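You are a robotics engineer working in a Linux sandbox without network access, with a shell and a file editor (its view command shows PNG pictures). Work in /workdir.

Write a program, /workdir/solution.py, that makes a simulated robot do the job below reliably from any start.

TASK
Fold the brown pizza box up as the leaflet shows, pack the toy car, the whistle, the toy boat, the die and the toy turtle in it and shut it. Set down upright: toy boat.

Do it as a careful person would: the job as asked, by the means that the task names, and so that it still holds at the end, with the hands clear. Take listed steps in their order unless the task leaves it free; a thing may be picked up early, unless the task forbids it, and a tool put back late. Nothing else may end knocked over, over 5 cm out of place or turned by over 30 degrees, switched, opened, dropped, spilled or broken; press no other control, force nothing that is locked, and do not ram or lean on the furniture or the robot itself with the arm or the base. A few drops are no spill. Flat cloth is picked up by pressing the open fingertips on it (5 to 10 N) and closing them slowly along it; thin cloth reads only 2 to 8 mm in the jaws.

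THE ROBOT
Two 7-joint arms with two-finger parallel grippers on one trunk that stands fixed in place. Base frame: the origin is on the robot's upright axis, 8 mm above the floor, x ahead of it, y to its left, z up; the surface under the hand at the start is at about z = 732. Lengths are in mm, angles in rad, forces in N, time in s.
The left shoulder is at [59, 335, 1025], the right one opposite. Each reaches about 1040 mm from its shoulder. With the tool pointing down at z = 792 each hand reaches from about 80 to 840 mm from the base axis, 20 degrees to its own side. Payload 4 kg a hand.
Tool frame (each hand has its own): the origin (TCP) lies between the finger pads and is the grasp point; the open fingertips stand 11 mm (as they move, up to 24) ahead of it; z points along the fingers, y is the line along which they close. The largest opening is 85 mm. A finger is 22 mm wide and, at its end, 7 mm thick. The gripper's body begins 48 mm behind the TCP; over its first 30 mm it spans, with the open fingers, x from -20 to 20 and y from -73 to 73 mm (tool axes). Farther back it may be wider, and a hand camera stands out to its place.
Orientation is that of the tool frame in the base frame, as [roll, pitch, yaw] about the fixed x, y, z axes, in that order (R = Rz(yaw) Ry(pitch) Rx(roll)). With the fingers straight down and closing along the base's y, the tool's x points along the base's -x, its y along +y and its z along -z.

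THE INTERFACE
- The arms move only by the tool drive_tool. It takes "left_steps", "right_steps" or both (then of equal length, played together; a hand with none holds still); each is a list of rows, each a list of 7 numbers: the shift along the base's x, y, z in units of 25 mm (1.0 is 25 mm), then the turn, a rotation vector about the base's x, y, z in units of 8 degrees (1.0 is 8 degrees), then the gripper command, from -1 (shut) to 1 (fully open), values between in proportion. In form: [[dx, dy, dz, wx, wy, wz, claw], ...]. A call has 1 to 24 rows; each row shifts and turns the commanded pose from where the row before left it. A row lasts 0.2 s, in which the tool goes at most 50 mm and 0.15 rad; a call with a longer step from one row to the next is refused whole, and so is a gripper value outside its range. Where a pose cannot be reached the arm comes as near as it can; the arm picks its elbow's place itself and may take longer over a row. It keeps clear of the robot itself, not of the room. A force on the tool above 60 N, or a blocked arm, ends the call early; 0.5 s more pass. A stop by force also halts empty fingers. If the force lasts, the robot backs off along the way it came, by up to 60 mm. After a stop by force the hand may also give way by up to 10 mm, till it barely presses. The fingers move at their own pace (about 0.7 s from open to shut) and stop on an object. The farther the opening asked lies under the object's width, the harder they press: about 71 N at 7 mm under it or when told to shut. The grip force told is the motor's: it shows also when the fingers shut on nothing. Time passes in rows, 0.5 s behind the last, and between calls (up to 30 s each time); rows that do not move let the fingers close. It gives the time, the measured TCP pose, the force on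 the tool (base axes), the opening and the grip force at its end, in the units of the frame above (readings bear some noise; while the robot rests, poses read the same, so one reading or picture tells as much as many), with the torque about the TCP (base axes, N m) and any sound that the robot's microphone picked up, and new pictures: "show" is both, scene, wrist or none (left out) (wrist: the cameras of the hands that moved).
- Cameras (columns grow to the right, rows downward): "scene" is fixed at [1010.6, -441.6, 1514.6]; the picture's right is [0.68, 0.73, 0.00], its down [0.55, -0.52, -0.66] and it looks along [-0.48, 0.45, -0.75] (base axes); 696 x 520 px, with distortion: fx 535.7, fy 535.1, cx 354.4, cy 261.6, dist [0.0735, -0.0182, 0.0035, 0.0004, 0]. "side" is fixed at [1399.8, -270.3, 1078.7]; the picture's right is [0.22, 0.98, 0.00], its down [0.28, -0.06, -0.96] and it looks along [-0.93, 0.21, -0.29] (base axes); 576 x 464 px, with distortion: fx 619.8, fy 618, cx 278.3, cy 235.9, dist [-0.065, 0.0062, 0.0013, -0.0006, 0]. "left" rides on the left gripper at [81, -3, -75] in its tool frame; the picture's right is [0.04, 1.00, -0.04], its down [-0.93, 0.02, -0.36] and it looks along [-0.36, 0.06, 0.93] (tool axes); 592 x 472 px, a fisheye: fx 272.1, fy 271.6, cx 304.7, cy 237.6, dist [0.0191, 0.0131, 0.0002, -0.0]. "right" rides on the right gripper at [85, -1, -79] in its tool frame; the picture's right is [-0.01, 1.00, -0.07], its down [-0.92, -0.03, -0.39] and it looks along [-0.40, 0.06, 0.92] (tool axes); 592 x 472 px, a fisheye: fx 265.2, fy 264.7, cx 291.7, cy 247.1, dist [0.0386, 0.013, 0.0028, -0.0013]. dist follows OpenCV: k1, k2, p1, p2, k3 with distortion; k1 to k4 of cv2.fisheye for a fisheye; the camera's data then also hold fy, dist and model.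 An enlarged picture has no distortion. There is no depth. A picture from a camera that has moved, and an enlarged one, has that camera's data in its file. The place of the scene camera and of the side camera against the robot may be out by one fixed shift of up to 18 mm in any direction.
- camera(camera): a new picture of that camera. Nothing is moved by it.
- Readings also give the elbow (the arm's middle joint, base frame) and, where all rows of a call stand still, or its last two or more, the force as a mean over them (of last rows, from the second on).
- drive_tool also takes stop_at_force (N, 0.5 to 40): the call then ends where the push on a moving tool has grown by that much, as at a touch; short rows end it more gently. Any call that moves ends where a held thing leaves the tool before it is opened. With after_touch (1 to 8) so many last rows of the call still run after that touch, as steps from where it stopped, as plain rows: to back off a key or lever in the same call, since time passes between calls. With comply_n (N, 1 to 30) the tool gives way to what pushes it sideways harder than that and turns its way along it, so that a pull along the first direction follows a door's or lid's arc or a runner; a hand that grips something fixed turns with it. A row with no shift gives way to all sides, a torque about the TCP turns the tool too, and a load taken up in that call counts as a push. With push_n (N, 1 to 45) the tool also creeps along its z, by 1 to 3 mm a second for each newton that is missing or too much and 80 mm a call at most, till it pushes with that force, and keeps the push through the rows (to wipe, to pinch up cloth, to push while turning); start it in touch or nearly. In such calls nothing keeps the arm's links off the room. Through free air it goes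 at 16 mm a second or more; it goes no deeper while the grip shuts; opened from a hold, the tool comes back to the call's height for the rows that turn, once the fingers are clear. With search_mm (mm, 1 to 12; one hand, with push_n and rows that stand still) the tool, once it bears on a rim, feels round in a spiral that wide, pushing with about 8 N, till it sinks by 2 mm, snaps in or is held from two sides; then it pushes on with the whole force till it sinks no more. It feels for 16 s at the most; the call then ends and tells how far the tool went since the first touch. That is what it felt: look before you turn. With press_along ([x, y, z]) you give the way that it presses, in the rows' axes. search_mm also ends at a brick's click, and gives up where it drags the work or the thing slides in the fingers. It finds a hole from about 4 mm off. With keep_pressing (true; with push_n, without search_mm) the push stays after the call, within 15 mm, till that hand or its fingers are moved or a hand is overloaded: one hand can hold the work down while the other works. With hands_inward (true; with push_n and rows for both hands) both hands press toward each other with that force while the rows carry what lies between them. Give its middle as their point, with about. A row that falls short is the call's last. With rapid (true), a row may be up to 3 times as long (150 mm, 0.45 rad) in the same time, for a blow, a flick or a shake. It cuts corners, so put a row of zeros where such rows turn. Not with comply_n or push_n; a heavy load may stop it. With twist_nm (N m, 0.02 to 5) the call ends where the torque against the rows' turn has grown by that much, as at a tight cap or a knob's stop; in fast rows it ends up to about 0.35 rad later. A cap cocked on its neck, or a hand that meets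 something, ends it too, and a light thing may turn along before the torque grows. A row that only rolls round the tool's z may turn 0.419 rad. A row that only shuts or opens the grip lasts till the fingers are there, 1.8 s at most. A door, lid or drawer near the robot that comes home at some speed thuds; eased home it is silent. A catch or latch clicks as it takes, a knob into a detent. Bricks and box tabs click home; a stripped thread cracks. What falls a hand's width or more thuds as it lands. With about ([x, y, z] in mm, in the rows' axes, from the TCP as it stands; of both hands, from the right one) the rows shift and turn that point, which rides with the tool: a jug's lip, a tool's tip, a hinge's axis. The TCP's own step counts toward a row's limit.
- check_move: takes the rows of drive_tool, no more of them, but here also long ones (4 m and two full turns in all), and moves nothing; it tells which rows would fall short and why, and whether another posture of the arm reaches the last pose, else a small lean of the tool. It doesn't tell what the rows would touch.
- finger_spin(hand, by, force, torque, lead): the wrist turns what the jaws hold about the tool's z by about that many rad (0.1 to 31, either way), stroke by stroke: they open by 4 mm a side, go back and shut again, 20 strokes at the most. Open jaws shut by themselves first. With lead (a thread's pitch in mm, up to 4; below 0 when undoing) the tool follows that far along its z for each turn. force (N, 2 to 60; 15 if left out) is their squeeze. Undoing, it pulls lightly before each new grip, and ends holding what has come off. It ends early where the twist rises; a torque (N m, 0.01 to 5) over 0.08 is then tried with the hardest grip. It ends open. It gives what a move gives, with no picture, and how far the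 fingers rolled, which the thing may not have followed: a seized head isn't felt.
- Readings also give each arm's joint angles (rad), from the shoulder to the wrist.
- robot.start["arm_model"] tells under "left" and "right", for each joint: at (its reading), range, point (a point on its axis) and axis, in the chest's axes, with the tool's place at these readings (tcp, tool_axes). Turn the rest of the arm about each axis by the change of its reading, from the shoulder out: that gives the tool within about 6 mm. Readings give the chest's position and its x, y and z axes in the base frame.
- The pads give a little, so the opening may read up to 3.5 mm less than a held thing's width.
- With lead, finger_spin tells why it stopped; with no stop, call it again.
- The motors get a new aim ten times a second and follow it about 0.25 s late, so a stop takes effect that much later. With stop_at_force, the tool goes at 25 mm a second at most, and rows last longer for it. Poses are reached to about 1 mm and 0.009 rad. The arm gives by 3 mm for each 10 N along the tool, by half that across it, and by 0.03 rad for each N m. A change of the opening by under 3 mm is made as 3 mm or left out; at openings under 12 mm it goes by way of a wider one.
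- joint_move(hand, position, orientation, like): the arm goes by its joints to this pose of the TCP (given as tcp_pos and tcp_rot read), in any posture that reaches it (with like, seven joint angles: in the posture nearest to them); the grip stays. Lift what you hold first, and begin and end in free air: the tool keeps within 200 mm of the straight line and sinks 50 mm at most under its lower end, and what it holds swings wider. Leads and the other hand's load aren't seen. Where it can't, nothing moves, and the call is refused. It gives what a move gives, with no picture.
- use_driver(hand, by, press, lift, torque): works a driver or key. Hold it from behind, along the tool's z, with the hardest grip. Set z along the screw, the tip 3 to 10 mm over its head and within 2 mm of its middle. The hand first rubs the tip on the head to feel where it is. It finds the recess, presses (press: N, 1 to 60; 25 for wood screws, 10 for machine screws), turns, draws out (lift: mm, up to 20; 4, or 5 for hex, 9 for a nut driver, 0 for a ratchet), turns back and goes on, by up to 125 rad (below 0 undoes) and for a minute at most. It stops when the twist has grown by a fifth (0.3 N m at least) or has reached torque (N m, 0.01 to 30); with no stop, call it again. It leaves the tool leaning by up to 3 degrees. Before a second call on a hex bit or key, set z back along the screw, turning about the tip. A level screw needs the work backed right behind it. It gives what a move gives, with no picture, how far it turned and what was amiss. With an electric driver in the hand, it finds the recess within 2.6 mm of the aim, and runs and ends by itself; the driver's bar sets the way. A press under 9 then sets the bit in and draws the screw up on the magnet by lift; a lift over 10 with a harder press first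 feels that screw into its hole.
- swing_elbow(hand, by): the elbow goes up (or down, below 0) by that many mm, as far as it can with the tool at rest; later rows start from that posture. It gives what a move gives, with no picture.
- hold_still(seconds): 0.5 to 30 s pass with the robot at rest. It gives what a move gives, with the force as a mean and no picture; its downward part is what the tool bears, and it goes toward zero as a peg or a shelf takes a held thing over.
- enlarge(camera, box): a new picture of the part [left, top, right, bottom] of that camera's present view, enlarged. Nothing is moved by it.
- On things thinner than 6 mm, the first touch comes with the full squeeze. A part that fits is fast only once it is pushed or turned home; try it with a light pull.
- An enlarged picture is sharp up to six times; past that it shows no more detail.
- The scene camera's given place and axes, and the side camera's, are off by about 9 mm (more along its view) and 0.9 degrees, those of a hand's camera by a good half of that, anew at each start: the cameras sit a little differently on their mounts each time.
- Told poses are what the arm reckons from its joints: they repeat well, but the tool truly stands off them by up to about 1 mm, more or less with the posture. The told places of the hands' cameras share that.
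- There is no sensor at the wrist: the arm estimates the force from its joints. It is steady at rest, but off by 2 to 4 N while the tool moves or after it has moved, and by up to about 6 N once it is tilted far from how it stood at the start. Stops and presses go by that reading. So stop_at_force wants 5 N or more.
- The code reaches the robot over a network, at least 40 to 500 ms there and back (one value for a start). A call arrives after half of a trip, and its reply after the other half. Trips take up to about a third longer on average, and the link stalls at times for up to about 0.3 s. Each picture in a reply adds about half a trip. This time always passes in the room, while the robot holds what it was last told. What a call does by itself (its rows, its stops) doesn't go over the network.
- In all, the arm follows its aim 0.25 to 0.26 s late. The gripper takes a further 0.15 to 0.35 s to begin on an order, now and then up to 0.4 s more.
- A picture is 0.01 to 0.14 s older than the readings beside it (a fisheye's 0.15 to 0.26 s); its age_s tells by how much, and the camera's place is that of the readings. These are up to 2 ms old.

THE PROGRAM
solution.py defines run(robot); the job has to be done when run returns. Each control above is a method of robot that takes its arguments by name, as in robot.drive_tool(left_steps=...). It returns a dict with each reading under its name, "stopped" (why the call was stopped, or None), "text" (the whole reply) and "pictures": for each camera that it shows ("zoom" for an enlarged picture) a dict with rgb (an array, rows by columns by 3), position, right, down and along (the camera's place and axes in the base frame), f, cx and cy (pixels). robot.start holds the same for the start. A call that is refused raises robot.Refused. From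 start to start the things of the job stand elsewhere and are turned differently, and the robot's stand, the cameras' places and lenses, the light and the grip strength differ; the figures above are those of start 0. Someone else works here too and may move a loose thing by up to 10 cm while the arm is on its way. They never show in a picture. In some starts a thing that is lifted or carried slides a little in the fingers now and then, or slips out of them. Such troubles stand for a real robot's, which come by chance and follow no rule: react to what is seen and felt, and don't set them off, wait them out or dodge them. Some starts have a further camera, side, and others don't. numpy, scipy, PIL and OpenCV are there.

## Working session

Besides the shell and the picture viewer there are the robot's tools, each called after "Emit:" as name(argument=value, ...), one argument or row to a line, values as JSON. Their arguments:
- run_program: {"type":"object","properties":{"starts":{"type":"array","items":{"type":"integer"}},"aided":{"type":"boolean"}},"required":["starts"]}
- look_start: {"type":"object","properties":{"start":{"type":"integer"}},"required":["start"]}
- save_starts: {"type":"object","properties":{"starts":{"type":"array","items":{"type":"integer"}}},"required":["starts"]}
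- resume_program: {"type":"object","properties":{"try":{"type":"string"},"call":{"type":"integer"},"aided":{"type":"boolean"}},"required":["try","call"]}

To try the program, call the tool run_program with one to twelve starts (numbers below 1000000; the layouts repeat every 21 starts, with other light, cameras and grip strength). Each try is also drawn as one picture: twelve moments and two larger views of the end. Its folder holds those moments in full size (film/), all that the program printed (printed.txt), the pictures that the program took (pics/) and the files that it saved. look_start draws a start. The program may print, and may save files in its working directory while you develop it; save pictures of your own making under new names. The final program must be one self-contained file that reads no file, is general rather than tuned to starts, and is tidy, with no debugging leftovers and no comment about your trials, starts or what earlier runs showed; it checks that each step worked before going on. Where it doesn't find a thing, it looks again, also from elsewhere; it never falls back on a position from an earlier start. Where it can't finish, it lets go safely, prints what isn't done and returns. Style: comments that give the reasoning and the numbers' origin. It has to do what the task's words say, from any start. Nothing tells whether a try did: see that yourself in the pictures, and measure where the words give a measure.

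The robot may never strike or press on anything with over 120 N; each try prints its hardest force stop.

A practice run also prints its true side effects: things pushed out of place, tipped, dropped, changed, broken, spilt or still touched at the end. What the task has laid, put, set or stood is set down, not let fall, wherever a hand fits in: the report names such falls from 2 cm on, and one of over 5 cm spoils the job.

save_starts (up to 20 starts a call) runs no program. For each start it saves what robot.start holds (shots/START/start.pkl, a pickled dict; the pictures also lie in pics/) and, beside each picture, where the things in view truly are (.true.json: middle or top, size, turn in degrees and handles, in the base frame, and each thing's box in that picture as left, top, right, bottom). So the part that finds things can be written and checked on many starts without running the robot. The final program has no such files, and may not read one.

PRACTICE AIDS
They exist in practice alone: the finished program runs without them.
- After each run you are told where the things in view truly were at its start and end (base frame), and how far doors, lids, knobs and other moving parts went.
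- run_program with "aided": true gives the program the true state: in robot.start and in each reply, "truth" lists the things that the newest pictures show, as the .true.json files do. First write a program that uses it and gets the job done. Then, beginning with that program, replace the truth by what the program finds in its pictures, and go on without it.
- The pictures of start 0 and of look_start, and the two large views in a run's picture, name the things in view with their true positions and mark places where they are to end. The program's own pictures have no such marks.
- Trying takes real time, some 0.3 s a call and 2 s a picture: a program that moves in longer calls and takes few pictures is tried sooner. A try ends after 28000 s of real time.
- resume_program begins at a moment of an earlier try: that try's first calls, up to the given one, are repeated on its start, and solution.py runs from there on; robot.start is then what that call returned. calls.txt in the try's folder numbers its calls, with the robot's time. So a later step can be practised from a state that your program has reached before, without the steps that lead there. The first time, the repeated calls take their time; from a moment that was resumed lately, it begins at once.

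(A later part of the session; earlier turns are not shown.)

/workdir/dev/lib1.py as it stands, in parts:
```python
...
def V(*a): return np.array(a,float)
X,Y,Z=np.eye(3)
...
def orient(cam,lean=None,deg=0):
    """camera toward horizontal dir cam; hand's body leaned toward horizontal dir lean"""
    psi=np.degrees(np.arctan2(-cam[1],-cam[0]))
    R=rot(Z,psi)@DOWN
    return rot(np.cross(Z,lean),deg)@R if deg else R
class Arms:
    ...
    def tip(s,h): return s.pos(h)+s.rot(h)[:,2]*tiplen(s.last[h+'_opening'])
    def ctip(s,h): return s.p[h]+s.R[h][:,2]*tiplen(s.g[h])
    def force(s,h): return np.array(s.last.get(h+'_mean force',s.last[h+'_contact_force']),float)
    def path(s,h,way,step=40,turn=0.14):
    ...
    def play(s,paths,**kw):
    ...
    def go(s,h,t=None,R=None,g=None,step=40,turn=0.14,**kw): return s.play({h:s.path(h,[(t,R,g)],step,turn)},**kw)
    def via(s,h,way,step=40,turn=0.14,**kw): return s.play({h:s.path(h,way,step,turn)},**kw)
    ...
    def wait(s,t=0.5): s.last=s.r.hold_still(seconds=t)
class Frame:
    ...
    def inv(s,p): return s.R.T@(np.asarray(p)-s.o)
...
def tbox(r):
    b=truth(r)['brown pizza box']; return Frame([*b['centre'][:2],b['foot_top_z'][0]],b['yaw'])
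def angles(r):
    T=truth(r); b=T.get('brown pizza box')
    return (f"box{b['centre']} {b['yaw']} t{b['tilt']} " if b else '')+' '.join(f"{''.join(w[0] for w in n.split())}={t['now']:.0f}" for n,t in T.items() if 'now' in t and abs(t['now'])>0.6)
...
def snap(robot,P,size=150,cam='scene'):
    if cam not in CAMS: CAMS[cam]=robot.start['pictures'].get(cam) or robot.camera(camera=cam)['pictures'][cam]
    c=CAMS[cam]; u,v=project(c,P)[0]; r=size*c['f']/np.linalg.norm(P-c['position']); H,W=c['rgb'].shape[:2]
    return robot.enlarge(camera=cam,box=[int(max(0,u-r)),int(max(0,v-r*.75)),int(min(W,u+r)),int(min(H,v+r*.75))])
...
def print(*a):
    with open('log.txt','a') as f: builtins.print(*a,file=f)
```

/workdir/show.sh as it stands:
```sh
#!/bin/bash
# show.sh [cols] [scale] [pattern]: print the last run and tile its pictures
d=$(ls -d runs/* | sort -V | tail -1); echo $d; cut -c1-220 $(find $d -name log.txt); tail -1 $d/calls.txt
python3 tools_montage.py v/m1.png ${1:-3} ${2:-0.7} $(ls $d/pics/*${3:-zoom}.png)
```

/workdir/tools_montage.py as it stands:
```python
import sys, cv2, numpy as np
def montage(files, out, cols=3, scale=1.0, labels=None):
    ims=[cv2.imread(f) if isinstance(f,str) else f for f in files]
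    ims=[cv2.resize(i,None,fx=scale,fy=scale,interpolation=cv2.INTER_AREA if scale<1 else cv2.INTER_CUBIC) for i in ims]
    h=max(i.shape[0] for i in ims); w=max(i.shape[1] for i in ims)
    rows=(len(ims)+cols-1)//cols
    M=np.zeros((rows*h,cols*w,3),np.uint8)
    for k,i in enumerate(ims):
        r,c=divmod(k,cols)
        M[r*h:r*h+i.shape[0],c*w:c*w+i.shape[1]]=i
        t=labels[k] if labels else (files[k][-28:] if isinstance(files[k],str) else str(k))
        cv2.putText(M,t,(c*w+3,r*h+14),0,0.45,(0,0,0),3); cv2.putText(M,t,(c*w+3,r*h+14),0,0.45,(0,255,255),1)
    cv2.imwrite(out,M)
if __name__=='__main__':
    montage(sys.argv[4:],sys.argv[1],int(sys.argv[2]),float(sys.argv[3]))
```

Emit:
run_program(
  starts=[4],
  aided=true,
)

```text
start 4: the program ran to its end; ended at 97 s after 35 calls; force stops 0; side effects: toy box is still touched; picture: runs/007_start4/film.png
truly, at the start (base frame, mm): brown pizza box middle [497.0, -71.0, 739.0], turned -97.0 degrees; toy car middle [589.0, 90.0, 748.0], turned 165.0 degrees; brown pizza box inside top [499.0, -72.0, 740.0], turned -97.0 degrees; whistle middle [313.0, 39.0, 746.0], turned -73.0 degrees; toy boat middle [353.0, 104.0, 752.0], turned -30.0 degrees; die middle [763.0, 38.0, 749.0], turned 178.0 degrees; toy turtle middle [698.0, 61.0, 747.0], turned -39.0 degrees; box leaflet middle [565.0, 253.0, 870.0], turned -1.0 degrees; folded orange t-shirt middle [442.0, 486.0, 768.0], turned 90.0 degrees; brown pizza box right front ear middle [382.0, -160.0, 739.0], turned to -0.0 degrees (shut 90.0, open 0.0); brown pizza box right side middle [485.0, -173.0, 739.0], turned to 0.0 degrees (shut 90.0, open 0.0); folded orange t-shirt middle [432.0, 482.0, 747.0], turned 88.0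 degrees; brown pizza box front wall middle [396.0, -59.0, 739.0], turned to -0.0 degrees (shut 90.0, open 0.0); orange t-shirt middle [699.0, 497.0, 759.0], its own corners (two of the hem, then the upper outer ends) [[749.0, 520.0, 740.0], [695.0, 491.0, 739.0], [667.0, 560.0, 738.0], [741.0, 382.0, 739.0]], the middle of its top edge [653.0, 463.0, 739.0], 22% lying open; brown pizza box wall top middle [372.0, -57.0, 739.0], turned to 0.0 degrees (shut 90.0, open 0.0); brown pizza box inner wall middle [349.0, -54.0, 739.0], turned to 0.0 degrees (shut 90.0, open 0.0)
truly, at the end (base frame, mm): brown pizza box middle [498.0, -74.0, 739.0], turned -97.0 degrees; toy car middle [589.0, 90.0, 748.0], turned 165.0 degrees; brown pizza box inside top [500.0, -74.0, 740.0], turned -97.0 degrees; whistle middle [313.0, 39.0, 746.0], turned -73.0 degrees; toy boat middle [353.0, 104.0, 752.0], turned -30.0 degrees; die middle [763.0, 38.0, 749.0], turned 178.0 degrees; toy turtle middle [698.0, 61.0, 747.0], turned -39.0 degrees; brown pizza box right side middle [485.0, -175.0, 739.0], turned to 0.8 degrees (shut 90.0, open 0.0); brown pizza box left side middle [512.0, 27.0, 739.0], turned to 0.0 degrees (shut 90.0, open 0.0); brown pizza box back wall middle [600.0, -87.0, 739.0], turned to 0.0 degrees (shut 90.0, open 0.0); brown pizza box front wall middle [397.0, -61.0, 739.0], turned to 0.0 degrees (shut 90.0, open 0.0); brown pizza box right back ear middle [586.0, -188.0, 739.0], turned to 0.0 degrees (shut 90.0, open 0.0); brown pizza box right front ear middle [382.0, -162.0, 739.0], turned to -0.0 degrees (shut 90.0, open 0.0); brown pizza box left back ear middle [612.0, 14.0, 739.0], turned to 0.0 degrees (shut 90.0, open 0.0); brown pizza box wall top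 middle [373.0, -58.0, 739.0], turned to -0.0 degrees (shut 90.0, open 0.0); brown pizza box left front ear middle [408.0, 40.0, 739.0], turned to -0.0 degrees (shut 90.0, open 0.0)
truly, parts that move: brown pizza box right front ear turns from 90 (shut) to 0 (open) degrees: -0 at the start, -0 to -0 on the way, -0 at the end; brown pizza box right side turns from 90 (shut) to 0 (open) degrees: 0 at the start, 0 to 3.6 on the way, 0.8 at the end; brown pizza box front wall turns from 90 (shut) to 0 (open) degrees: -0 at the start, -0 to -0 on the way, 0 at the end; brown pizza box wall top turns from 90 (shut) to 0 (open) degrees: 0 at the start, 0 to 0 on the way, -0 at the end; brown pizza box inner wall turns from 90 (shut) to 0 (open) degrees: 0 at the start, 0 to 0 on the way, 0 at the end; brown pizza box right back ear turns from 90 (shut) to 0 (open) degrees: 0 at the start, 0 to 0 on the way, 0 at the end; brown pizza box back wall turns from 90 (shut) to 0 (open) degrees: -0 at the start, -0 to -0 on the way, 0 at the end; brown pizza box left front ear turns from 90 (shut) to 0 (open) degrees: -0 at the start, -0 to -0 on the way, -0 at the end
```

```bash
cd /workdir; ./show.sh 4 0.6
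```

```text
runs/007_start4
   ! stopped in row 7 (right hand): the force on the tool changed by as much as was asked; the commanded pose now lies on the row's line, as far along as the tool got
touch tip [140.8  -1.3  -0.6] F [0.8 0.9 0.9] FL [-2.  -1.8 -0.7] box[497.0, -71.0, 739.0] -97.0 t0 
hover tip [139.2   0.4   0.3] F [0.  1.3 1.1] FL [-2.1 -1.7 -0.7] box[497.0, -71.0, 739.0] -97.0 t0 
press tip [-16.3   1.6   5.8] F [-7.2 -5.9 13.5] FL [-7.2 -5.9 13.5] box[497.0, -71.0, 739.0] -97.0 t0 
edge tip [133.4   0.1   0.3] F [5.2 1.3 1.5] FL [-8.2 -7.  18.6] box[497.0, -72.0, 739.0] -97.0 t0 
up tip [133.3   0.    2.8] F [ 7.1  1.6 -0.2] FL [-8.2 -7.1 19. ] box[497.0, -72.0, 739.0] -97.0 t0 rs=4
up tip [127.4  -1.    8. ] F [0.  0.6 1. ] FL [-7.7 -6.9 18.6] box[498.0, -72.0, 739.0] -97.0 t0 rs=1
up tip [115.1   0.2  12.9] F [ 0.1  0.  -0.2] FL [-7.7 -6.8 18.7] box[498.0, -72.0, 739.0] -97.0 t0 rs=1
box[498.0, -72.0, 739.0] -97.0 t0 rs=1
in tip [119.9  -1.   19.7] F [0.6 1.2 0.7] FL [-7.6 -6.8 18.6] box[498.0, -72.0, 739.0] -97.0 t0 rs=1
in tip [109.   -0.7  19.9] F [0.5 0.9 0.6] FL [-7.5 -6.6 18.5] box[498.0, -72.0, 739.0] -97.0 t0 rs=1
in tip [99.6 -0.7 19.9] F [ 1.   1.4 -0.1] FL [-7.5 -6.6 18.5] box[498.0, -72.0, 739.0] -97.0 t0 rs=1
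in tip [93.  -0.6 19.1] F [ 1.3  2.3 -0.1] FL [-7.2 -6.6 18.4] box[498.0, -72.0, 739.0] -97.0 t0 rs=1
box[498.0, -72.0, 739.0] -97.0 t0 rs=1
back tip [130.   -0.1  19.7] F [1.5 1.4 0. ] FL [-7.2 -6.4 18.5] box[498.0, -72.0, 739.0] -97.0 t0 rs=1
wait tip [129.7  -0.   19.7] F [ 1.6  1.3 -0.1] FL [-7.  -6.3 18.3] box[498.0, -72.0, 739.0] -97.0 t0 rs=1
in tip [95.2  0.2 29.2] F [ 0.1  0.4 -0.1] FL [-6.8 -6.1 18.1] box[498.0, -72.0, 739.0] -97.0 t0 rs=1
in tip [85.   0.2 29. ] F [ 0.7  0.3 -0.5] FL [-6.6 -6.  18. ] box[498.0, -72.0, 739.0] -97.0 t0 rs=1
  hold tip [84.9 -0.2 29.3] F [ 0.6  0.4 -0.5] FL [-6.7 -6.  18.1] box[498.0, -72.0, 739.0] -97.0 t0 rs=1
  back tip [124.8  -0.3  29.9] F [-0.4  0.9 -0.4] FL [-6.6 -5.9 17.7] box[498.0, -72.0, 739.0] -97.0 t0 rs=1
  wait tip [125.1   0.   29.4] F [-0.3  0.7 -0.7] FL [-6.5 -5.8 18. ] box[498.0, -72.0, 739.0] -97.0 t0 rs=1
in tip [76.   0.5 29.5] F [ 2.1  1.2 -0.3] FL [-6.6 -5.4 17.8] box[498.0, -73.0, 739.0] -97.0 t0 rs=1
  hold tip [76.   0.5 29.7] F [ 2.2  1.2 -0.4] FL [-6.6 -5.4 17.8] box[498.0, -73.0, 739.0] -97.0 t0 rs=1
  back tip [125.7   0.5  29.6] F [0.8 0.2 0.4] FL [-6.4 -5.1 17.6] box[498.0, -73.0, 739.0] -97.0 t0 rs=1
  wait tip [125.9   0.3  29.1] F [0.6 0.4 0.2] FL [-6.4 -5.3 17.7] box[498.0, -73.0, 739.0] -97.0 t0 rs=1
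in tip [68.3  1.6 29.5] F [1.2 0.4 0.6] FL [-6.7 -5.5 17.6] box[498.0, -73.0, 739.0] -97.0 t0 rs=1
  hold tip [68.5  1.5 29.2] F [1.2 0.5 0.5] FL [-6.6 -5.4 17.7] box[498.0, -73.0, 739.0] -97.0 t0 rs=1
  back tip [125.    1.   29.3] F [0.9 1.6 1.7] FL [-6.5 -5.3 17.8] box[498.0, -73.0, 739.0] -97.0 t0 rs=1
  wait tip [124.9   1.2  29.5] F [0.6 1.4 1.6] FL [-6.3 -5.3 17.6] box[498.0, -73.0, 739.0] -97.0 t0 rs=1
  wait30 tip [124.9   1.2  29.4] F [0.6 1.4 1.6] FL [-5.8 -4.8 18.2] box[498.0, -74.0, 739.0] -97.0 t0 rs=1
box[498.0, -74.0, 739.0] -97.0 t0 rs=1
35 97.2 s enlarge
```

View /workdir/v/m1.png

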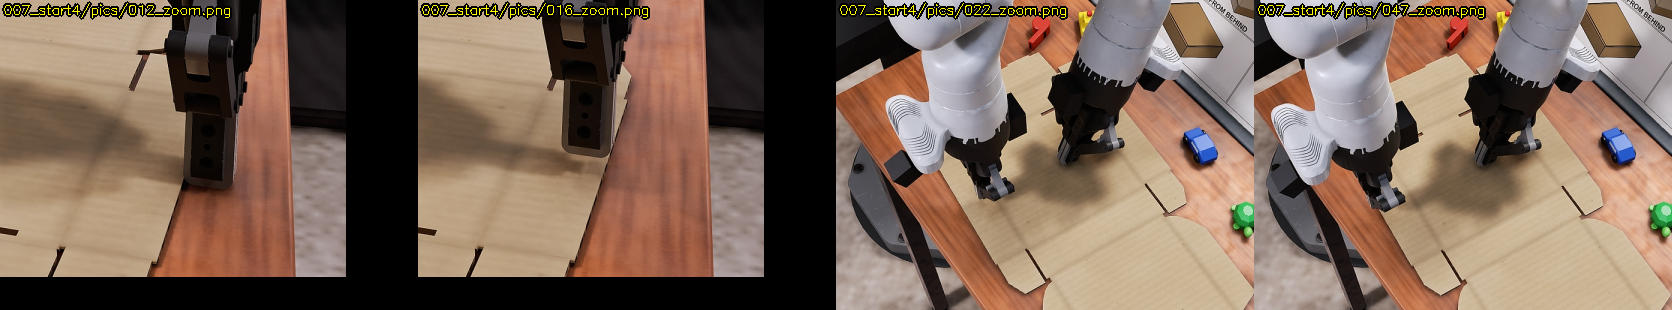

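```bash
cd /workdir && cat dev/lib1.py - > solution.py <<'E'
def run(robot):
    A=Arms(robot); B=tbox(robot.start); B.o[2]+=0.3
    def rep(t,h='right'): print(t,'tip',B.inv(A.tip(h)),'F',B.R.T@A.force(h),angles(A.last))
    t=A.ctip('left'); t[2]=B.o[2]+340; A.go('left',t)
    RL=orient(-B.X,-B.X,20); RR=orient(B.X)
    still=lambda h,n:{h:A.path(h,[(None,None,None)]*n)}
    A.play({'left':A.path('left',[(B(-100,0,340),RL,0),(B(-50,0,200),None,None),(B(-50,0,12),None,None)]),'right':A.path('right',[(B(175,0,100),RR,0),(B(142,0,8),None,None)])})
    A.play(still('left',8),push_n=35,press_along=[0,0,-1],keep_pressing=True); rep('press','left')
    for name,R,g,off,F,st in (('xface',RR,0,11,18,2),('yface',orient(B.Y),0,7.5,8,2),('yface',orient(B.Y),0,7.5,18,2),('pad',orient(B.Y,-B.X,-6),40,-20,8,2),('pad',orient(B.Y,-B.X,-6),40,-20,18,2)):
        print('--',name,F,st)
        b=tbox(A.last); B.o[:2]=b.o[:2]
        A.go('right',B(127+off,0,10),R,g); A.wait(0.5)
        A.go('right',B(127+off,0,-5),step=2,stop_at_force=6); rep('touch')
        A.go('right',A.ctip('right')+Z*0.6)
        A.play(still('right',5),push_n=F,press_along=list(-B.X)); rep('edge')
        for k in range(3):
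            A.go('right',A.ctip('right')+Z*4,step=st,push_n=F,press_along=list(-B.X)); rep('up')
            if B.inv(A.tip('right'))[0]<115+off: break
        A.go('right',A.ctip('right')+B.X*25); rep('off')
        A.via('right',[(A.ctip('right')+Z*20,None,None),(B(112,0,30),RR,0),(B(112,0,2),None,None),(None,None,None),(B(112,0,12),None,None)],step=15); rep('flat')
E
```

```text
(no output)
```

Emit:
run_program(
  starts=[4],
  aided=true,
)

```text
start 4: the program ran to its end; ended at 83 s after 46 calls; force stops 0; side effects: toy box is still touched; picture: runs/008_start4/film.png
truly, at the start (base frame, mm): brown pizza box middle [497.0, -71.0, 739.0], turned -97.0 degrees; toy car middle [589.0, 90.0, 748.0], turned 165.0 degrees; brown pizza box inside top [499.0, -72.0, 740.0], turned -97.0 degrees; whistle middle [313.0, 39.0, 746.0], turned -73.0 degrees; toy boat middle [353.0, 104.0, 752.0], turned -30.0 degrees; die middle [763.0, 38.0, 749.0], turned 178.0 degrees; toy turtle middle [698.0, 61.0, 747.0], turned -39.0 degrees; box leaflet middle [565.0, 253.0, 870.0], turned -1.0 degrees; folded orange t-shirt middle [442.0, 486.0, 768.0], turned 90.0 degrees; brown pizza box right front ear middle [382.0, -160.0, 739.0], turned to -0.0 degrees (shut 90.0, open 0.0); brown pizza box right side middle [485.0, -173.0, 739.0], turned to 0.0 degrees (shut 90.0, open 0.0); folded orange t-shirt middle [432.0, 482.0, 747.0], turned 88.0 degrees; brown pizza box front wall middle [396.0, -59.0, 739.0], turned to -0.0 degrees (shut 90.0, open 0.0); orange t-shirt middle [699.0, 497.0, 759.0], its own corners (two of the hem, then the upper outer ends) [[749.0, 520.0, 740.0], [695.0, 491.0, 739.0], [667.0, 560.0, 738.0], [741.0, 382.0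, 739.0]], the middle of its top edge [653.0, 463.0, 739.0], 22% lying open; brown pizza box wall top middle [372.0, -57.0, 739.0], turned to 0.0 degrees (shut 90.0, open 0.0); brown pizza box inner wall middle [349.0, -54.0, 739.0], turned to 0.0 degrees (shut 90.0, open 0.0)
truly, at the end (base frame, mm): brown pizza box middle [500.0, -74.0, 739.0], turned -97.0 degrees; toy car middle [589.0, 90.0, 748.0], turned 165.0 degrees; brown pizza box inside top [502.0, -74.0, 740.0], turned -97.0 degrees; whistle middle [313.0, 39.0, 746.0], turned -73.0 degrees; toy boat middle [353.0, 104.0, 752.0], turned -30.0 degrees; die middle [763.0, 38.0, 749.0], turned 178.0 degrees; toy turtle middle [698.0, 61.0, 747.0], turned -39.0 degrees; brown pizza box right side middle [487.0, -175.0, 739.0], turned to -0.0 degrees (shut 90.0, open 0.0); brown pizza box left side middle [513.0, 28.0, 739.0], turned to 0.0 degrees (shut 90.0, open 0.0); brown pizza box right back ear middle [588.0, -188.0, 739.0], turned to 0.0 degrees (shut 90.0, open 0.0); brown pizza box right front ear middle [384.0, -162.0, 739.0], turned to 0.0 degrees (shut 90.0, open 0.0); brown pizza box left back ear middle [614.0, 14.0, 739.0], turned to 0.0 degrees (shut 90.0, open 0.0); brown pizza box left front ear middle [410.0, 41.0, 739.0], turned to -0.0 degrees (shut 90.0, open 0.0); brown pizza box back wall middle [602.0, -87.0, 739.0], turned to 0.0 degrees (shut 90.0, open 0.0); brown pizza box front wall middle [399.0, -61.0, 739.0], turned to 0.0 degrees (shut 90.0, open 0.0); brown pizza box wall top middle [375.0, -58.0, 739.0], turned to -0.0 degrees (shut 90.0, open 0.0)
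truly, parts that move: brown pizza box right front ear turns from 90 (shut) to 0 (open) degrees: -0 at the start, -0 to -0 on the way, 0 at the end; brown pizza box right side turns from 90 (shut) to 0 (open) degrees: 0 at the start, 0 to 13.3 on the way, -0 at the end; brown pizza box front wall turns from 90 (shut) to 0 (open) degrees: -0 at the start, -0 to -0 on the way, 0 at the end; brown pizza box wall top turns from 90 (shut) to 0 (open) degrees: 0 at the start, 0 to 0 on the way, -0 at the end; brown pizza box inner wall turns from 90 (shut) to 0 (open) degrees: 0 at the start, 0 to 0 on the way, 0 at the end; brown pizza box right back ear turns from 90 (shut) to 0 (open) degrees: 0 at the start, 0 to 0 on the way, 0 at the end; brown pizza box back wall turns from 90 (shut) to 0 (open) degrees: -0 at the start, -0 to -0 on the way, 0 at the end; brown pizza box left front ear turns from 90 (shut) to 0 (open) degrees: -0 at the start, -0 to -0 on the way, -0 at the end
```

```bash
cd /workdir; ./show.sh 4 0.6 2>/dev/null | grep -v "stopped in"
```

```text
runs/008_start4
press tip [-50.5   0.4   5.4] F [ -4.2 -10.5  24.5] box[497.0, -71.0, 739.0] -97.0 t0 
-- xface 18 2
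touch tip [136.9  -0.8  -0.7] F [1.  1.5 2.1] box[498.0, -72.0, 739.0] -97.0 t0 
edge tip [133.7  -1.2   0.6] F [12.6  0.3  3.8] box[498.0, -72.0, 739.0] -97.0 t0 
up tip [133.6  -1.1   2.3] F [15.7  1.5  0. ] box[498.0, -72.0, 739.0] -97.0 t0 rs=3
up tip [132.9  -1.1   5.9] F [17.   2.2 -0.6] box[498.0, -72.0, 739.0] -97.0 t0 rs=8
up tip [132.   -1.1   9.9] F [17.4  1.8 -1.5] box[498.0, -72.0, 739.0] -97.0 t0 rs=13
off tip [145.3  -1.4  12.5] F [1.  1.1 0. ] box[498.0, -72.0, 739.0] -97.0 t0 
flat tip [100.7  -0.2  14.5] F [ 1.   1.6 -0.3] box[498.0, -72.0, 739.0] -97.0 t0 
-- yface 8 2
touch tip [123.7   0.4   2.4] F [ 2.8 -0.1  1.1] box[499.0, -72.0, 739.0] -97.0 t0 
edge tip [114.9  -0.2   2.6] F [ 2.  -0.3 -0.4] box[499.0, -72.0, 739.0] -97.0 t0 
up tip [111.2  -0.1   6.7] F [ 1.4 -0.5  0. ] box[499.0, -72.0, 739.0] -97.0 t0 
off tip [135.8  -0.3   6.6] F [ 1.1 -0.1 -0.2] box[499.0, -72.0, 739.0] -97.0 t0 
flat tip [111.8   0.7  12.3] F [ 1.8  1.4 -0.3] box[499.0, -72.0, 739.0] -97.0 t0 
-- yface 18 2
touch tip [135.3   1.5  -0.1] F [1.1 0.7 0.1] box[499.0, -73.0, 739.0] -97.0 t0 
edge tip [115.    2.7   2.4] F [3.1 0.2 4. ] box[499.0, -73.0, 739.0] -97.0 t0 
up tip [104.5   1.5   3.8] F [ 0.1  0.4 -0.6] box[499.0, -73.0, 739.0] -97.0 t0 
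off tip [129.6   1.4   3.5] F [ 1.4 -0.   1.2] box[499.0, -73.0, 739.0] -97.0 t0 
flat tip [111.5   0.4  11.9] F [-0.2  1.2 -2.1] box[499.0, -73.0, 739.0] -97.0 t0 
-- pad 8 2
touch tip [107.    0.4   2.2] F [0.6 1.3 1.9] box[500.0, -73.0, 739.0] -97.0 t0 
edge tip [96.3  0.8  4.8] F [2.6 1.4 3.2] box[500.0, -73.0, 739.0] -97.0 t0 
up tip [93.1 -0.2  6.8] F [1.3 1.7 0.7] box[500.0, -73.0, 739.0] -97.0 t0 
off tip [117.4   0.2   7.2] F [1.9 0.9 1.5] box[500.0, -73.0, 739.0] -97.0 t0 
flat tip [111.8   0.   11.5] F [-0.   1.7  1.6] box[500.0, -73.0, 739.0] -97.0 t0 
-- pad 18 2
touch tip [106.4  -0.1   2.5] F [ 1.9 -0.8  1.8] box[500.0, -74.0, 739.0] -97.0 t0 
edge tip [88.7  1.1  5. ] F [ 3.8 -0.4  6.4] box[500.0, -74.0, 739.0] -97.0 t0 
up tip [77.6  0.3  6.6] F [-0.4  0.3  1.7] box[500.0, -74.0, 739.0] -97.0 t0 
off tip [102.8  -0.3   6.7] F [1.3 0.3 1.1] box[500.0, -74.0, 739.0] -97.0 t0 
flat tip [112.6  -0.2  12.3] F [1.3 0.5 0.8] box[500.0, -74.0, 739.0] -97.0 t0 
46 83.0 s drive_tool
```

```bash
cd /workdir
cat dev/lib1.py - > solution.py <<'E'
def run(robot):
    A=Arms(robot); B=tbox(robot.start); B.o[2]+=0.3
    def rep(t,h='right'): print(t,'tip',B.inv(A.tip(h)),'err',B.R.T@(A.tip(h)-A.ctip(h)),'F',B.R.T@A.force(h),'FLz %.0f'%A.force('left')[2],angles(A.last))
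    t=A.ctip('left'); t[2]=B.o[2]+340; A.go('left',t)
    RL=orient(-B.X,-B.X,20); RR=orient(B.X)
    A.play({'left':A.path('left',[(B(-100,0,340),RL,0),(B(-55,0,200),None,None),(B(-55,0,12),None,None)]),'right':A.path('right',[(B(175,0,100),RR,0),(B(140,0,8),None,None)])})
    for z in (0,-5,-10): A.go('left',B(-55,0,z),step=3); rep('press','left')
    A.wait(3); rep('press','left')
    A.go('right',B(138,0,0),step=3); rep('low')
    for x in (132,127,122): A.go('right',B(x,0,0),step=3); rep('edge')
    def P(th,r,n=1.5): a=np.radians(th); return B(11+81.5+r*np.cos(a)+n*np.sin(a),0,1.5+r*np.sin(a)-n*np.cos(a))
    A.via('right',[(P(th,30),None,None) for th in range(8,57,8)]); rep('crank')
    A.go('right',B(140,0,30),step=15); rep('off'); A.wait(3); rep('  wait')
    A.go('right',B(138,0,2),step=15)
    A.via('right',[(B(115,0,5),None,None),(P(90,28),None,None)],step=6); rep('90')
    A.go('right',B(125,0,25),step=8); rep('  back'); A.wait(3); rep('  wait')
    for th in (105,120,135,150):
        A.via('right',[(P(t,28),None,None) for t in range(90,th+1,15)],step=6); rep(th)
        A.via('right',[(P(t,28),None,None) for t in range(th,89,-15)]+[(B(125,0,25),None,None)],step=10); rep('  back'); A.wait(3); rep('  wait')
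    A.wait(20); rep('  wait20')
    print(angles(snap(robot,B(0,0,20),250)))
E
```

```text
(no output)
```

Emit:
run_program(
  starts=[4],
  aided=true,
)

```text
start 4: the program ran to its end; ended at 91 s after 32 calls; force stops 0; side effects: toy box is still touched; picture: runs/009_start4/film.png
truly, at the start (base frame, mm): brown pizza box middle [497.0, -71.0, 739.0], turned -97.0 degrees; toy car middle [589.0, 90.0, 748.0], turned 165.0 degrees; brown pizza box inside top [499.0, -72.0, 740.0], turned -97.0 degrees; whistle middle [313.0, 39.0, 746.0], turned -73.0 degrees; toy boat middle [353.0, 104.0, 752.0], turned -30.0 degrees; die middle [763.0, 38.0, 749.0], turned 178.0 degrees; toy turtle middle [698.0, 61.0, 747.0], turned -39.0 degrees; box leaflet middle [565.0, 253.0, 870.0], turned -1.0 degrees; folded orange t-shirt middle [442.0, 486.0, 768.0], turned 90.0 degrees; brown pizza box right front ear middle [382.0, -160.0, 739.0], turned to -0.0 degrees (shut 90.0, open 0.0); brown pizza box right side middle [485.0, -173.0, 739.0], turned to 0.0 degrees (shut 90.0, open 0.0); folded orange t-shirt middle [432.0, 482.0, 747.0], turned 88.0 degrees; brown pizza box front wall middle [396.0, -59.0, 739.0], turned to -0.0 degrees (shut 90.0, open 0.0); orange t-shirt middle [699.0, 497.0, 759.0], its own corners (two of the hem, then the upper outer ends) [[749.0, 520.0, 740.0], [695.0, 491.0, 739.0], [667.0, 560.0, 738.0], [741.0, 382.0, 739.0]], the middle of its top edge [653.0, 463.0, 739.0], 22% lying open; brown pizza box wall top middle [372.0, -57.0, 739.0], turned to 0.0 degrees (shut 90.0, open 0.0); brown pizza box inner wall middle [349.0, -54.0, 739.0], turned to 0.0 degrees (shut 90.0, open 0.0)
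truly, at the end (base frame, mm): brown pizza box middle [501.0, -70.0, 739.0], turned -97.0 degrees; toy car middle [589.0, 90.0, 748.0], turned 165.0 degrees; brown pizza box inside top [503.0, -71.0, 740.0], turned -97.0 degrees; whistle middle [313.0, 39.0, 746.0], turned -73.0 degrees; toy boat middle [353.0, 104.0, 752.0], turned -30.0 degrees; die middle [763.0, 38.0, 749.0], turned 178.0 degrees; toy turtle middle [698.0, 61.0, 747.0], turned -39.0 degrees; brown pizza box right side middle [489.0, -158.0, 758.0], turned to 70.4 degrees (shut 90.0, open 0.0); brown pizza box left side middle [514.0, 31.0, 739.0], turned to 0.0 degrees (shut 90.0, open 0.0); brown pizza box right front ear middle [386.0, -145.0, 758.0], turned to -0.9 degrees (shut 90.0, open 0.0); brown pizza box left back ear middle [615.0, 17.0, 739.0], turned to 0.1 degrees (shut 90.0, open 0.0); brown pizza box left front ear middle [411.0, 44.0, 739.0], turned to 0.1 degrees (shut 90.0, open 0.0); brown pizza box right back ear middle [590.0, -171.0, 758.0], turned to -0.9 degrees (shut 90.0, open 0.0); brown pizza box back wall middle [602.0, -84.0, 739.0], turned to 0.0 degrees (shut 90.0, open 0.0); brown pizza box front wall middle [399.0, -57.0, 739.0], turned to 0.0 degrees (shut 90.0, open 0.0); brown pizza box wall top middle [376.0, -54.0, 739.0], turned to -0.0 degrees (shut 90.0, open 0.0)
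truly, parts that move: brown pizza box right front ear turns from 90 (shut) to 0 (open) degrees: -0 at the start, -2.8 to -0 on the way, -0.9 at the end; brown pizza box right side turns from 90 (shut) to 0 (open) degrees: 0 at the start, 0 to 136.3 on the way, 70.4 at the end; brown pizza box front wall turns from 90 (shut) to 0 (open) degrees: -0 at the start, -0 to 0.1 on the way, 0 at the end; brown pizza box wall top turns from 90 (shut) to 0 (open) degrees: 0 at the start, 0 to 0 on the way, -0 at the end; brown pizza box inner wall turns from 90 (shut) to 0 (open) degrees: 0 at the start, 0 to 0 on the way, 0 at the end; brown pizza box right back ear turns from 90 (shut) to 0 (open) degrees: 0 at the start, -2.8 to 0 on the way, -0.9 at the end; brown pizza box back wall turns from 90 (shut) to 0 (open) degrees: -0 at the start, -0 to -0 on the way, 0 at the end; brown pizza box left front ear turns from 90 (shut) to 0 (open) degrees: -0 at the start, -0 to 0.1 on the way, 0.1 at the end
```

```bash
cd /workdir; ./show.sh 4 0.6 2>/dev/null 
```

```text
runs/009_start4
press tip [-54.9   0.5   5.7] err [0.1 0.5 5.7] F [-1.  -5.6 10.6] FLz 11 box[497.0, -71.0, 739.0] -97.0 t0 
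press tip [-54.9   0.5   5.6] err [ 0.1  0.5 10.6] F [-2.7 -8.3 19.5] FLz 20 box[497.0, -71.0, 739.0] -97.0 t0 
press tip [-54.8   0.6   5.5] err [ 0.2  0.6 15.5] F [ -4.4 -11.1  28.2] FLz 28 box[497.0, -71.0, 739.0] -97.0 t0 
press tip [-54.7   0.8   5.5] err [ 0.3  0.8 15.5] F [ -4.4 -10.9  28.3] FLz 28 box[498.0, -72.0, 739.0] -97.0 t0 
low tip [136.8  -1.2   0.1] err [-1.2 -1.2  0.1] F [0.6 0.9 0.5] FLz 28 box[498.0, -72.0, 739.0] -97.0 t0 
edge tip [133.7  -1.7   0.3] err [ 1.7 -1.7  0.3] F [6.6 0.8 1.9] FLz 28 box[498.0, -72.0, 739.0] -97.0 t0 
edge tip [133.6  -1.8   0.3] err [ 6.6 -1.8  0.3] F [12.7 -0.4  2.8] FLz 28 box[498.0, -72.0, 739.0] -97.0 t0 
edge tip [133.5  -1.7   0.6] err [11.5 -1.7  0.6] F [19.5 -0.2  6.5] FLz 28 box[498.0, -72.0, 739.0] -97.0 t0 
crank tip [121.7  -1.3  28.5] err [11.2 -1.3  3. ] F [21.1 -0.8 11.8] FLz 28 box[498.0, -71.0, 739.0] -97.0 t0 rs=44
off tip [138.5  -1.3  30.2] err [-1.5 -1.3  0.2] F [ 2.1 -0.5  0.5] FLz 28 box[498.0, -71.0, 739.0] -97.0 t0 rs=17
  wait tip [138.5  -1.3  30.1] err [-1.5 -1.3  0.1] F [ 2.1 -0.4  0.5] FLz 28 box[498.0, -71.0, 739.0] -97.0 t0 rs=17
90 tip [95.1 -1.3 27.8] err [ 1.1 -1.3 -1.7] F [ 4.8 -0.  -2.8] FLz 27 box[500.0, -68.0, 739.0] -97.0 t0 rs=84
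  back tip [122.8  -1.3  25.8] err [-2.2 -1.3  0.8] F [1.4 0.2 0.3] FLz 27 box[500.0, -68.0, 739.0] -97.0 t0 rs=40
  wait tip [122.8  -1.3  25.6] err [-2.2 -1.3  0.6] F [1.3 0.2 0.2] FLz 27 box[500.0, -69.0, 739.0] -97.0 t0 rs=40
105 tip [88.6 -1.1 30.4] err [ 1.9 -1.1  1.5] F [6.2 1.5 2.3] FLz 27 box[500.0, -69.0, 739.0] -97.0 t0 rs=94
  back tip [123.2  -2.   25.8] err [-1.8 -2.   0.8] F [ 1.9  0.8 -0.1] FLz 27 box[500.0, -69.0, 739.0] -97.0 t0 rs=46
  wait tip [123.6  -1.5  25.9] err [-1.4 -1.5  0.9] F [ 1.4  0.9 -0.5] FLz 27 box[500.0, -69.0, 739.0] -97.0 t0 rs=46
120 tip [80.8 -1.3 29.4] err [ 1.  -1.3  2.9] F [6.6 0.5 4.5] FLz 26 box[500.0, -69.0, 739.0] -97.0 t0 rs=110
  back tip [123.3  -1.6  26.4] err [-1.7 -1.6  1.4] F [-0.5  0.2  0. ] FLz 26 box[500.0, -69.0, 739.0] -97.0 t0 rs=55
  wait tip [123.4  -1.7  26.2] err [-1.6 -1.7  1.2] F [-0.8  0.3 -0.1] FLz 26 box[500.0, -69.0, 739.0] -97.0 t0 rs=55
135 tip [73.4 -1.4 25.6] err [-0.4 -1.4  3.2] F [2.1 0.9 3.2] FLz 26 box[500.0, -69.0, 739.0] -97.0 t0 rs=126
  back tip [123.4  -1.7  26.6] err [-1.6 -1.7  1.6] F [ 0.4  0.6 -0.7] FLz 26 box[500.0, -69.0, 739.0] -97.0 t0 rs=64
  wait tip [123.4  -1.6  26.6] err [-1.6 -1.6  1.6] F [ 0.4  0.6 -0.7] FLz 26 box[501.0, -69.0, 739.0] -97.0 t0 rs=64
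150 tip [69.6 -1.6 22.4] err [ 0.6 -1.6  5.6] F [ 6.  -0.9  9.8] FLz 26 box[501.0, -70.0, 739.0] -97.0 t0 rs=136 rfe=-3 rbe=-3
  back tip [124.2  -1.5  26.3] err [-0.8 -1.5  1.3] F [0.1 0.7 1.4] FLz 26 box[501.0, -70.0, 739.0] -97.0 t0 rs=70 rfe=-1 rbe=-1
  wait tip [124.   -1.8  26.6] err [-1.  -1.8  1.6] F [0.1 0.6 1.3] FLz 26 box[501.0, -70.0, 739.0] -97.0 t0 rs=70 rfe=-1 rbe=-1
  wait20 tip [124.   -1.7  26.5] err [-1.  -1.7  1.5] F [0.1 0.6 1.3] FLz 25 box[501.0, -70.0, 739.0] -97.0 t0 rs=70 rfe=-1 rbe=-1
box[501.0, -70.0, 739.0] -97.0 t0 rs=70 rfe=-1 rbe=-1
32 90.7 s enlarge
```

```bash
cd /workdir
cat > dev/steps1.py <<'E'
class Job:
    def __init__(s,robot):
        s.r=robot; s.A=Arms(robot); s.B=None; s.relook()
        s.hand={1:'right',-1:'left'} if s.B.X[1]<0 else {1:'left',-1:'right'}
    def relook(s):
        b=tbox(s.A.last); b.o[2]=s.B.o[2] if s.B else b.o[2]; s.B=b
    def rep(s,t,h='right'):
        A,B=s.A,s.B
        print(t,h[0],B.inv(A.tip(h)),'err',B.R.T@(A.tip(h)-A.ctip(h)),'F',B.R.T@A.force(h),angles(A.last))
    def snap(s,p=(0,0,20),size=170,cam='scene'): 
        r=snap(s.r,s.B(*p),size,cam); print('snap',angles(r))
    def hold(s,sg,x=40,y=0,depth=14):
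        A,B=s.A,s.B; h=s.hand[sg]; R=orient(sg*B.X,sg*B.X,20)
        t=A.ctip(h); t[2]=max(t[2],B.o[2]+65)
        A.via(h,[(t,None,None),(B(sg*x,y,65),R,0),(B(sg*x,y,12),None,None)])
        A.go(h,B(sg*x,y,6-depth)-X*depth*0.25,step=6)
    def ready(s,sg,x,y,z=65):
        A,B=s.A,s.B; h=s.hand[sg]; t=A.ctip(h); t[2]=max(t[2],B.o[2]+65)
        A.via(h,[(t,None,None),(B(x,y,z),orient(sg*B.X),0)])
    def side(s,sg,y=0):
        A,B=s.A,s.B; h=s.hand[sg]
        def P(th,r,n=1.5): a=np.radians(th); return B(sg*(11+81.5+r*np.cos(a)+n*np.sin(a)),y,1.5+r*np.sin(a)-n*np.cos(a))
        A.go(h,B(sg*139,y,8)); A.via(h,[(B(sg*139,y,0),None,None),(B(sg*122,y,0),None,None)],step=4)
        A.via(h,[(P(th,30),None,None) for th in range(8,65,8)]); s.rep('crank',h)
        A.via(h,[(B(sg*138,y,32),None,None),(B(sg*138,y,3),None,None)],step=15)
        A.via(h,[(B(sg*120,y,14),None,None)]+[(P(t,28),None,None) for t in (90,105,120,135,148)],step=6); s.rep('over',h)
        if sg<0:
            A.wait(15); A.via(h,[(P(t,28),None,None) for t in (120,90)]+[(B(sg*125,y,25),None,None)],step=10); s.rep('held15',h)
            for k in range(3):
                A.via(h,[(P(t,28),None,None) for t in (90,120,148,148,120,90)]+[(B(sg*125,y,25),None,None)],step=10); s.rep('again',h)
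        else:
            A.via(h,[(P(t,28),None,None) for t in (120,90)]+[(B(sg*125,y,25),None,None)],step=10); s.rep('back',h)
    def ear(s,sg,e,top=150):
        A,B=s.A,s.B; h=s.hand[sg]
        def P(th,r=36):
            a=np.radians(th); d=V(-np.sin(a),np.cos(a)); n=V(np.cos(a),np.sin(a))
            q=V(85,78)+r*d+n*(1.5+11*abs(n[0])+7.5*abs(n[1]))
            return B(sg*q[0],e*q[1],12)
        A.via(h,[(B(sg*114,e*114,60),None,None),(B(sg*114,e*114,12),None,None)])
        A.via(h,[(P(t),None,None) for t in range(0,91,15)],step=12); s.rep('ear90',h)
        A.via(h,[(P(t),None,None) for t in np.linspace(105,top,4)],step=12); s.rep('eartop',h)
        A.via(h,[(P(t),None,None) for t in (120,90,60)]+[(P(50)+Z*48,None,None)],step=20); s.rep('earback',h)
E
cat dev/lib1.py dev/steps1.py - > solution.py <<'E'
def run(robot):
    J=Job(robot); A=J.A; B=J.B
    t=A.ctip('left'); t[2]=B.o[2]+340; A.go('left',t)
    A.play({'left':A.path('left',[(B(-100,0,340),orient(-B.X,-B.X,20),0),(B(-55,0,200),None,None)]),'right':A.path('right',[(B(175,0,100),orient(B.X),0),(B(140,0,60),None,None)])})
    J.hold(-1); J.side(1); J.relook()
    J.ready(-1,-140,0); J.hold(1); J.side(-1); J.relook()
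    A.go('right',A.ctip('right')+Z*7+X*1.7)
    J.ready(-1,-120,0); J.snap(); J.ear(-1,1,135); J.ear(-1,-1,150)
    J.ready(1,120,0); J.hold(-1,depth=7); J.relook(); J.snap(); J.ear(1,1,135); J.ear(1,-1,165)
    J.ready(1,170,-100,120)
    J.snap(); J.snap(cam='side')
E
```

```text
(no output)
```

Emit:
run_program(
  starts=[4],
  aided=true,
)

```text
start 4: the program ran to its end; ended at 113 s after 50 calls; force stops 0; side effects: toy box is still touched; picture: runs/010_start4/film.png
truly, at the start (base frame, mm): brown pizza box middle [497.0, -71.0, 739.0], turned -97.0 degrees; toy car middle [589.0, 90.0, 748.0], turned 165.0 degrees; brown pizza box inside top [499.0, -72.0, 740.0], turned -97.0 degrees; whistle middle [313.0, 39.0, 746.0], turned -73.0 degrees; toy boat middle [353.0, 104.0, 752.0], turned -30.0 degrees; die middle [763.0, 38.0, 749.0], turned 178.0 degrees; toy turtle middle [698.0, 61.0, 747.0], turned -39.0 degrees; box leaflet middle [565.0, 253.0, 870.0], turned -1.0 degrees; folded orange t-shirt middle [442.0, 486.0, 768.0], turned 90.0 degrees; brown pizza box right front ear middle [382.0, -160.0, 739.0], turned to -0.0 degrees (shut 90.0, open 0.0); brown pizza box right side middle [485.0, -173.0, 739.0], turned to 0.0 degrees (shut 90.0, open 0.0); folded orange t-shirt middle [432.0, 482.0, 747.0], turned 88.0 degrees; brown pizza box front wall middle [396.0, -59.0, 739.0], turned to -0.0 degrees (shut 90.0, open 0.0); orange t-shirt middle [699.0, 497.0, 759.0], its own corners (two of the hem, then the upper outer ends) [[749.0, 520.0, 740.0], [695.0, 491.0, 739.0], [667.0, 560.0, 738.0], [741.0, 382.0, 739.0]], the middle of its top edge [653.0, 463.0, 739.0], 22% lying open; brown pizza box wall top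 middle [372.0, -57.0, 739.0], turned to 0.0 degrees (shut 90.0, open 0.0); brown pizza box inner wall middle [349.0, -54.0, 739.0], turned to 0.0 degrees (shut 90.0, open 0.0)
truly, at the end (base frame, mm): brown pizza box middle [499.0, -71.0, 739.0], turned -97.0 degrees; toy car middle [589.0, 90.0, 748.0], turned 165.0 degrees; brown pizza box inside top [500.0, -71.0, 740.0], turned -97.0 degrees; whistle middle [313.0, 39.0, 746.0], turned -73.0 degrees; toy boat middle [353.0, 104.0, 752.0], turned -30.0 degrees; die middle [763.0, 38.0, 749.0], turned 178.0 degrees; toy turtle middle [698.0, 61.0, 747.0], turned -39.0 degrees; brown pizza box left side middle [511.0, 30.0, 739.0], turned to 0.1 degrees (shut 90.0, open 0.0); brown pizza box front wall middle [397.0, -59.0, 739.0], turned to 0.0 degrees (shut 90.0, open 0.0); brown pizza box back wall middle [600.0, -83.0, 739.0], turned to 0.0 degrees (shut 90.0, open 0.0); brown pizza box left back ear middle [612.0, 18.0, 739.0], turned to 0.0 degrees (shut 90.0, open 0.0); brown pizza box left front ear middle [408.0, 43.0, 739.0], turned to 0.0 degrees (shut 90.0, open 0.0); brown pizza box wall top middle [373.0, -56.0, 739.0], turned to -0.0 degrees (shut 90.0, open 0.0); brown pizza box right side middle [486.0, -172.0, 740.0], turned to 3.1 degrees (shut 90.0, open 0.0); brown pizza box right front ear middle [383.0, -160.0, 740.0], turned to 0.0 degrees (shut 90.0, open 0.0); brown pizza box inner wall middle [350.0, -53.0, 739.0], turned to -0.0 degrees (shut 90.0, open 0.0)
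truly, parts that move: brown pizza box right front ear turns from 90 (shut) to 0 (open) degrees: -0 at the start, -0 to -0 on the way, 0 at the end; brown pizza box right side turns from 90 (shut) to 0 (open) degrees: 0 at the start, 0 to 3.1 on the way, 3.1 at the end; brown pizza box front wall turns from 90 (shut) to 0 (open) degrees: -0 at the start, -0 to -0 on the way, 0 at the end; brown pizza box wall top turns from 90 (shut) to 0 (open) degrees: 0 at the start, 0 to 0 on the way, -0 at the end; brown pizza box inner wall turns from 90 (shut) to 0 (open) degrees: 0 at the start, 0 to 0 on the way, -0 at the end; brown pizza box right back ear turns from 90 (shut) to 0 (open) degrees: 0 at the start, 0 to 0 on the way, 0 at the end; brown pizza box back wall turns from 90 (shut) to 0 (open) degrees: -0 at the start, -0 to -0 on the way, 0 at the end; brown pizza box left front ear turns from 90 (shut) to 0 (open) degrees: -0 at the start, -0 to -0 on the way, 0 at the end
```

```bash
cd /workdir; ./show.sh 2 0.8 2>/dev/null 
```

```text
runs/010_start4
crank r [105.3  -1.6  28.2] err [-1.7 -1.6  0.4] F [ 0.9  0.8 -0.5] box[498.0, -71.0, 739.0] -97.0 t0 rs=3
over r [67.4 -2.  17.4] err [-2.1 -2.  -0.2] F [ 2.4  0.8 -0.5] box[498.0, -71.0, 739.0] -97.0 t0 rs=3
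back r [123.3  -2.5  25.3] err [-1.7 -2.5  0.3] F [ 1.2  1.1 -0.8] box[498.0, -71.0, 739.0] -97.0 t0 rs=3
crank l [-106.8   -0.2   28.2] err [ 0.2 -0.2  0.4] F [-2.6 -2.2 -2. ] box[498.0, -71.0, 739.0] -97.0 t0 rs=3
over l [-69.2   0.   17.8] err [0.3 0.  0.2] F [-1.5 -2.4 -3.3] box[498.0, -71.0, 739.0] -97.0 t0 rs=3
held15 l [-125.    -0.4   25. ] err [-0.  -0.4 -0. ] F [-0.8 -2.9 -1.2] box[498.0, -71.0, 739.0] -97.0 t0 rs=3
again l [-124.5   -0.6   25. ] err [ 0.5 -0.6 -0. ] F [-1.1 -2.2 -2. ] box[498.0, -71.0, 739.0] -97.0 t0 rs=3
again l [-125.    -0.2   25.9] err [ 0.  -0.2  0.9] F [-0.   0.4 -2.3] box[498.0, -71.0, 739.0] -97.0 t0 rs=3
again l [-124.9    0.    25.5] err [0.1 0.  0.5] F [-0.6 -1.   1.2] box[498.0, -71.0, 739.0] -97.0 t0 rs=3
snap box[498.0, -71.0, 739.0] -97.0 t0 rs=3
ear90 l [-48.6  87.3  12.2] err [0.4 0.3 0.2] F [-0.3 -1.2 -3.6] box[498.0, -71.0, 739.0] -97.0 t0 rs=3
eartop l [-48.7  62.8  12.4] err [ 0.5 -0.1  0.4] F [-1.9 -1.5 -2.3] box[498.0, -71.0, 739.0] -97.0 t0 rs=3
earback l [-66.6 112.   60.4] err [-0.  -0.2  0.4] F [-2.6 -3.2 -1.2] box[498.0, -71.0, 739.0] -97.0 t0 rs=3
ear90 l [-48.4 -86.3  11.6] err [ 0.6  0.7 -0.4] F [-2.1 -1.4 -2.7] box[498.0, -71.0, 739.0] -97.0 t0 rs=3
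eartop l [-53.9 -53.8  11.6] err [ 0.3  0.4 -0.4] F [-2.1 -0.9 -1.3] box[499.0, -71.0, 739.0] -97.0 t0 rs=3
earback l [ -65.8 -111.9   60.4] err [0.8 0.2 0.4] F [-1.4  0.4 -1.4] box[499.0, -71.0, 739.0] -97.0 t0 rs=3
snap box[499.0, -71.0, 739.0] -97.0 t0 rs=3
ear90 r [47.3 85.2 12.5] err [-1.7 -1.8  0.5] F [ 2.7  1.9 -0.7] box[499.0, -71.0, 739.0] -97.0 t0 rs=3
eartop r [47.9 60.3 12. ] err [-1.4 -2.5 -0. ] F [ 1.  -0.2  0.3] box[499.0, -71.0, 739.0] -97.0 t0 rs=3
earback r [ 65.8 110.5  60.3] err [-0.8 -1.6  0.3] F [0.8 2.2 1.2] box[499.0, -71.0, 739.0] -97.0 t0 
ear90 r [ 47.2 -88.2  12. ] err [-1.8 -1.2 -0. ] F [-0.9  0.8 -0.3] box[499.0, -71.0, 739.0] -97.0 t0 rs=3
eartop r [ 60.9 -48.6  12.3] err [-1.2 -1.7  0.3] F [-0.7  1.9 -0.3] box[499.0, -71.0, 739.0] -97.0 t0 rs=3
earback r [  64.7 -114.5   59.7] err [-1.9 -2.4 -0.3] F [0.9 1.  1.2] box[499.0, -71.0, 739.0] -97.0 t0 rs=3
snap box[499.0, -71.0, 739.0] -97.0 t0 rs=3
snap box[499.0, -71.0, 739.0] -97.0 t0 rs=3
50 113.1 s enlarge
```

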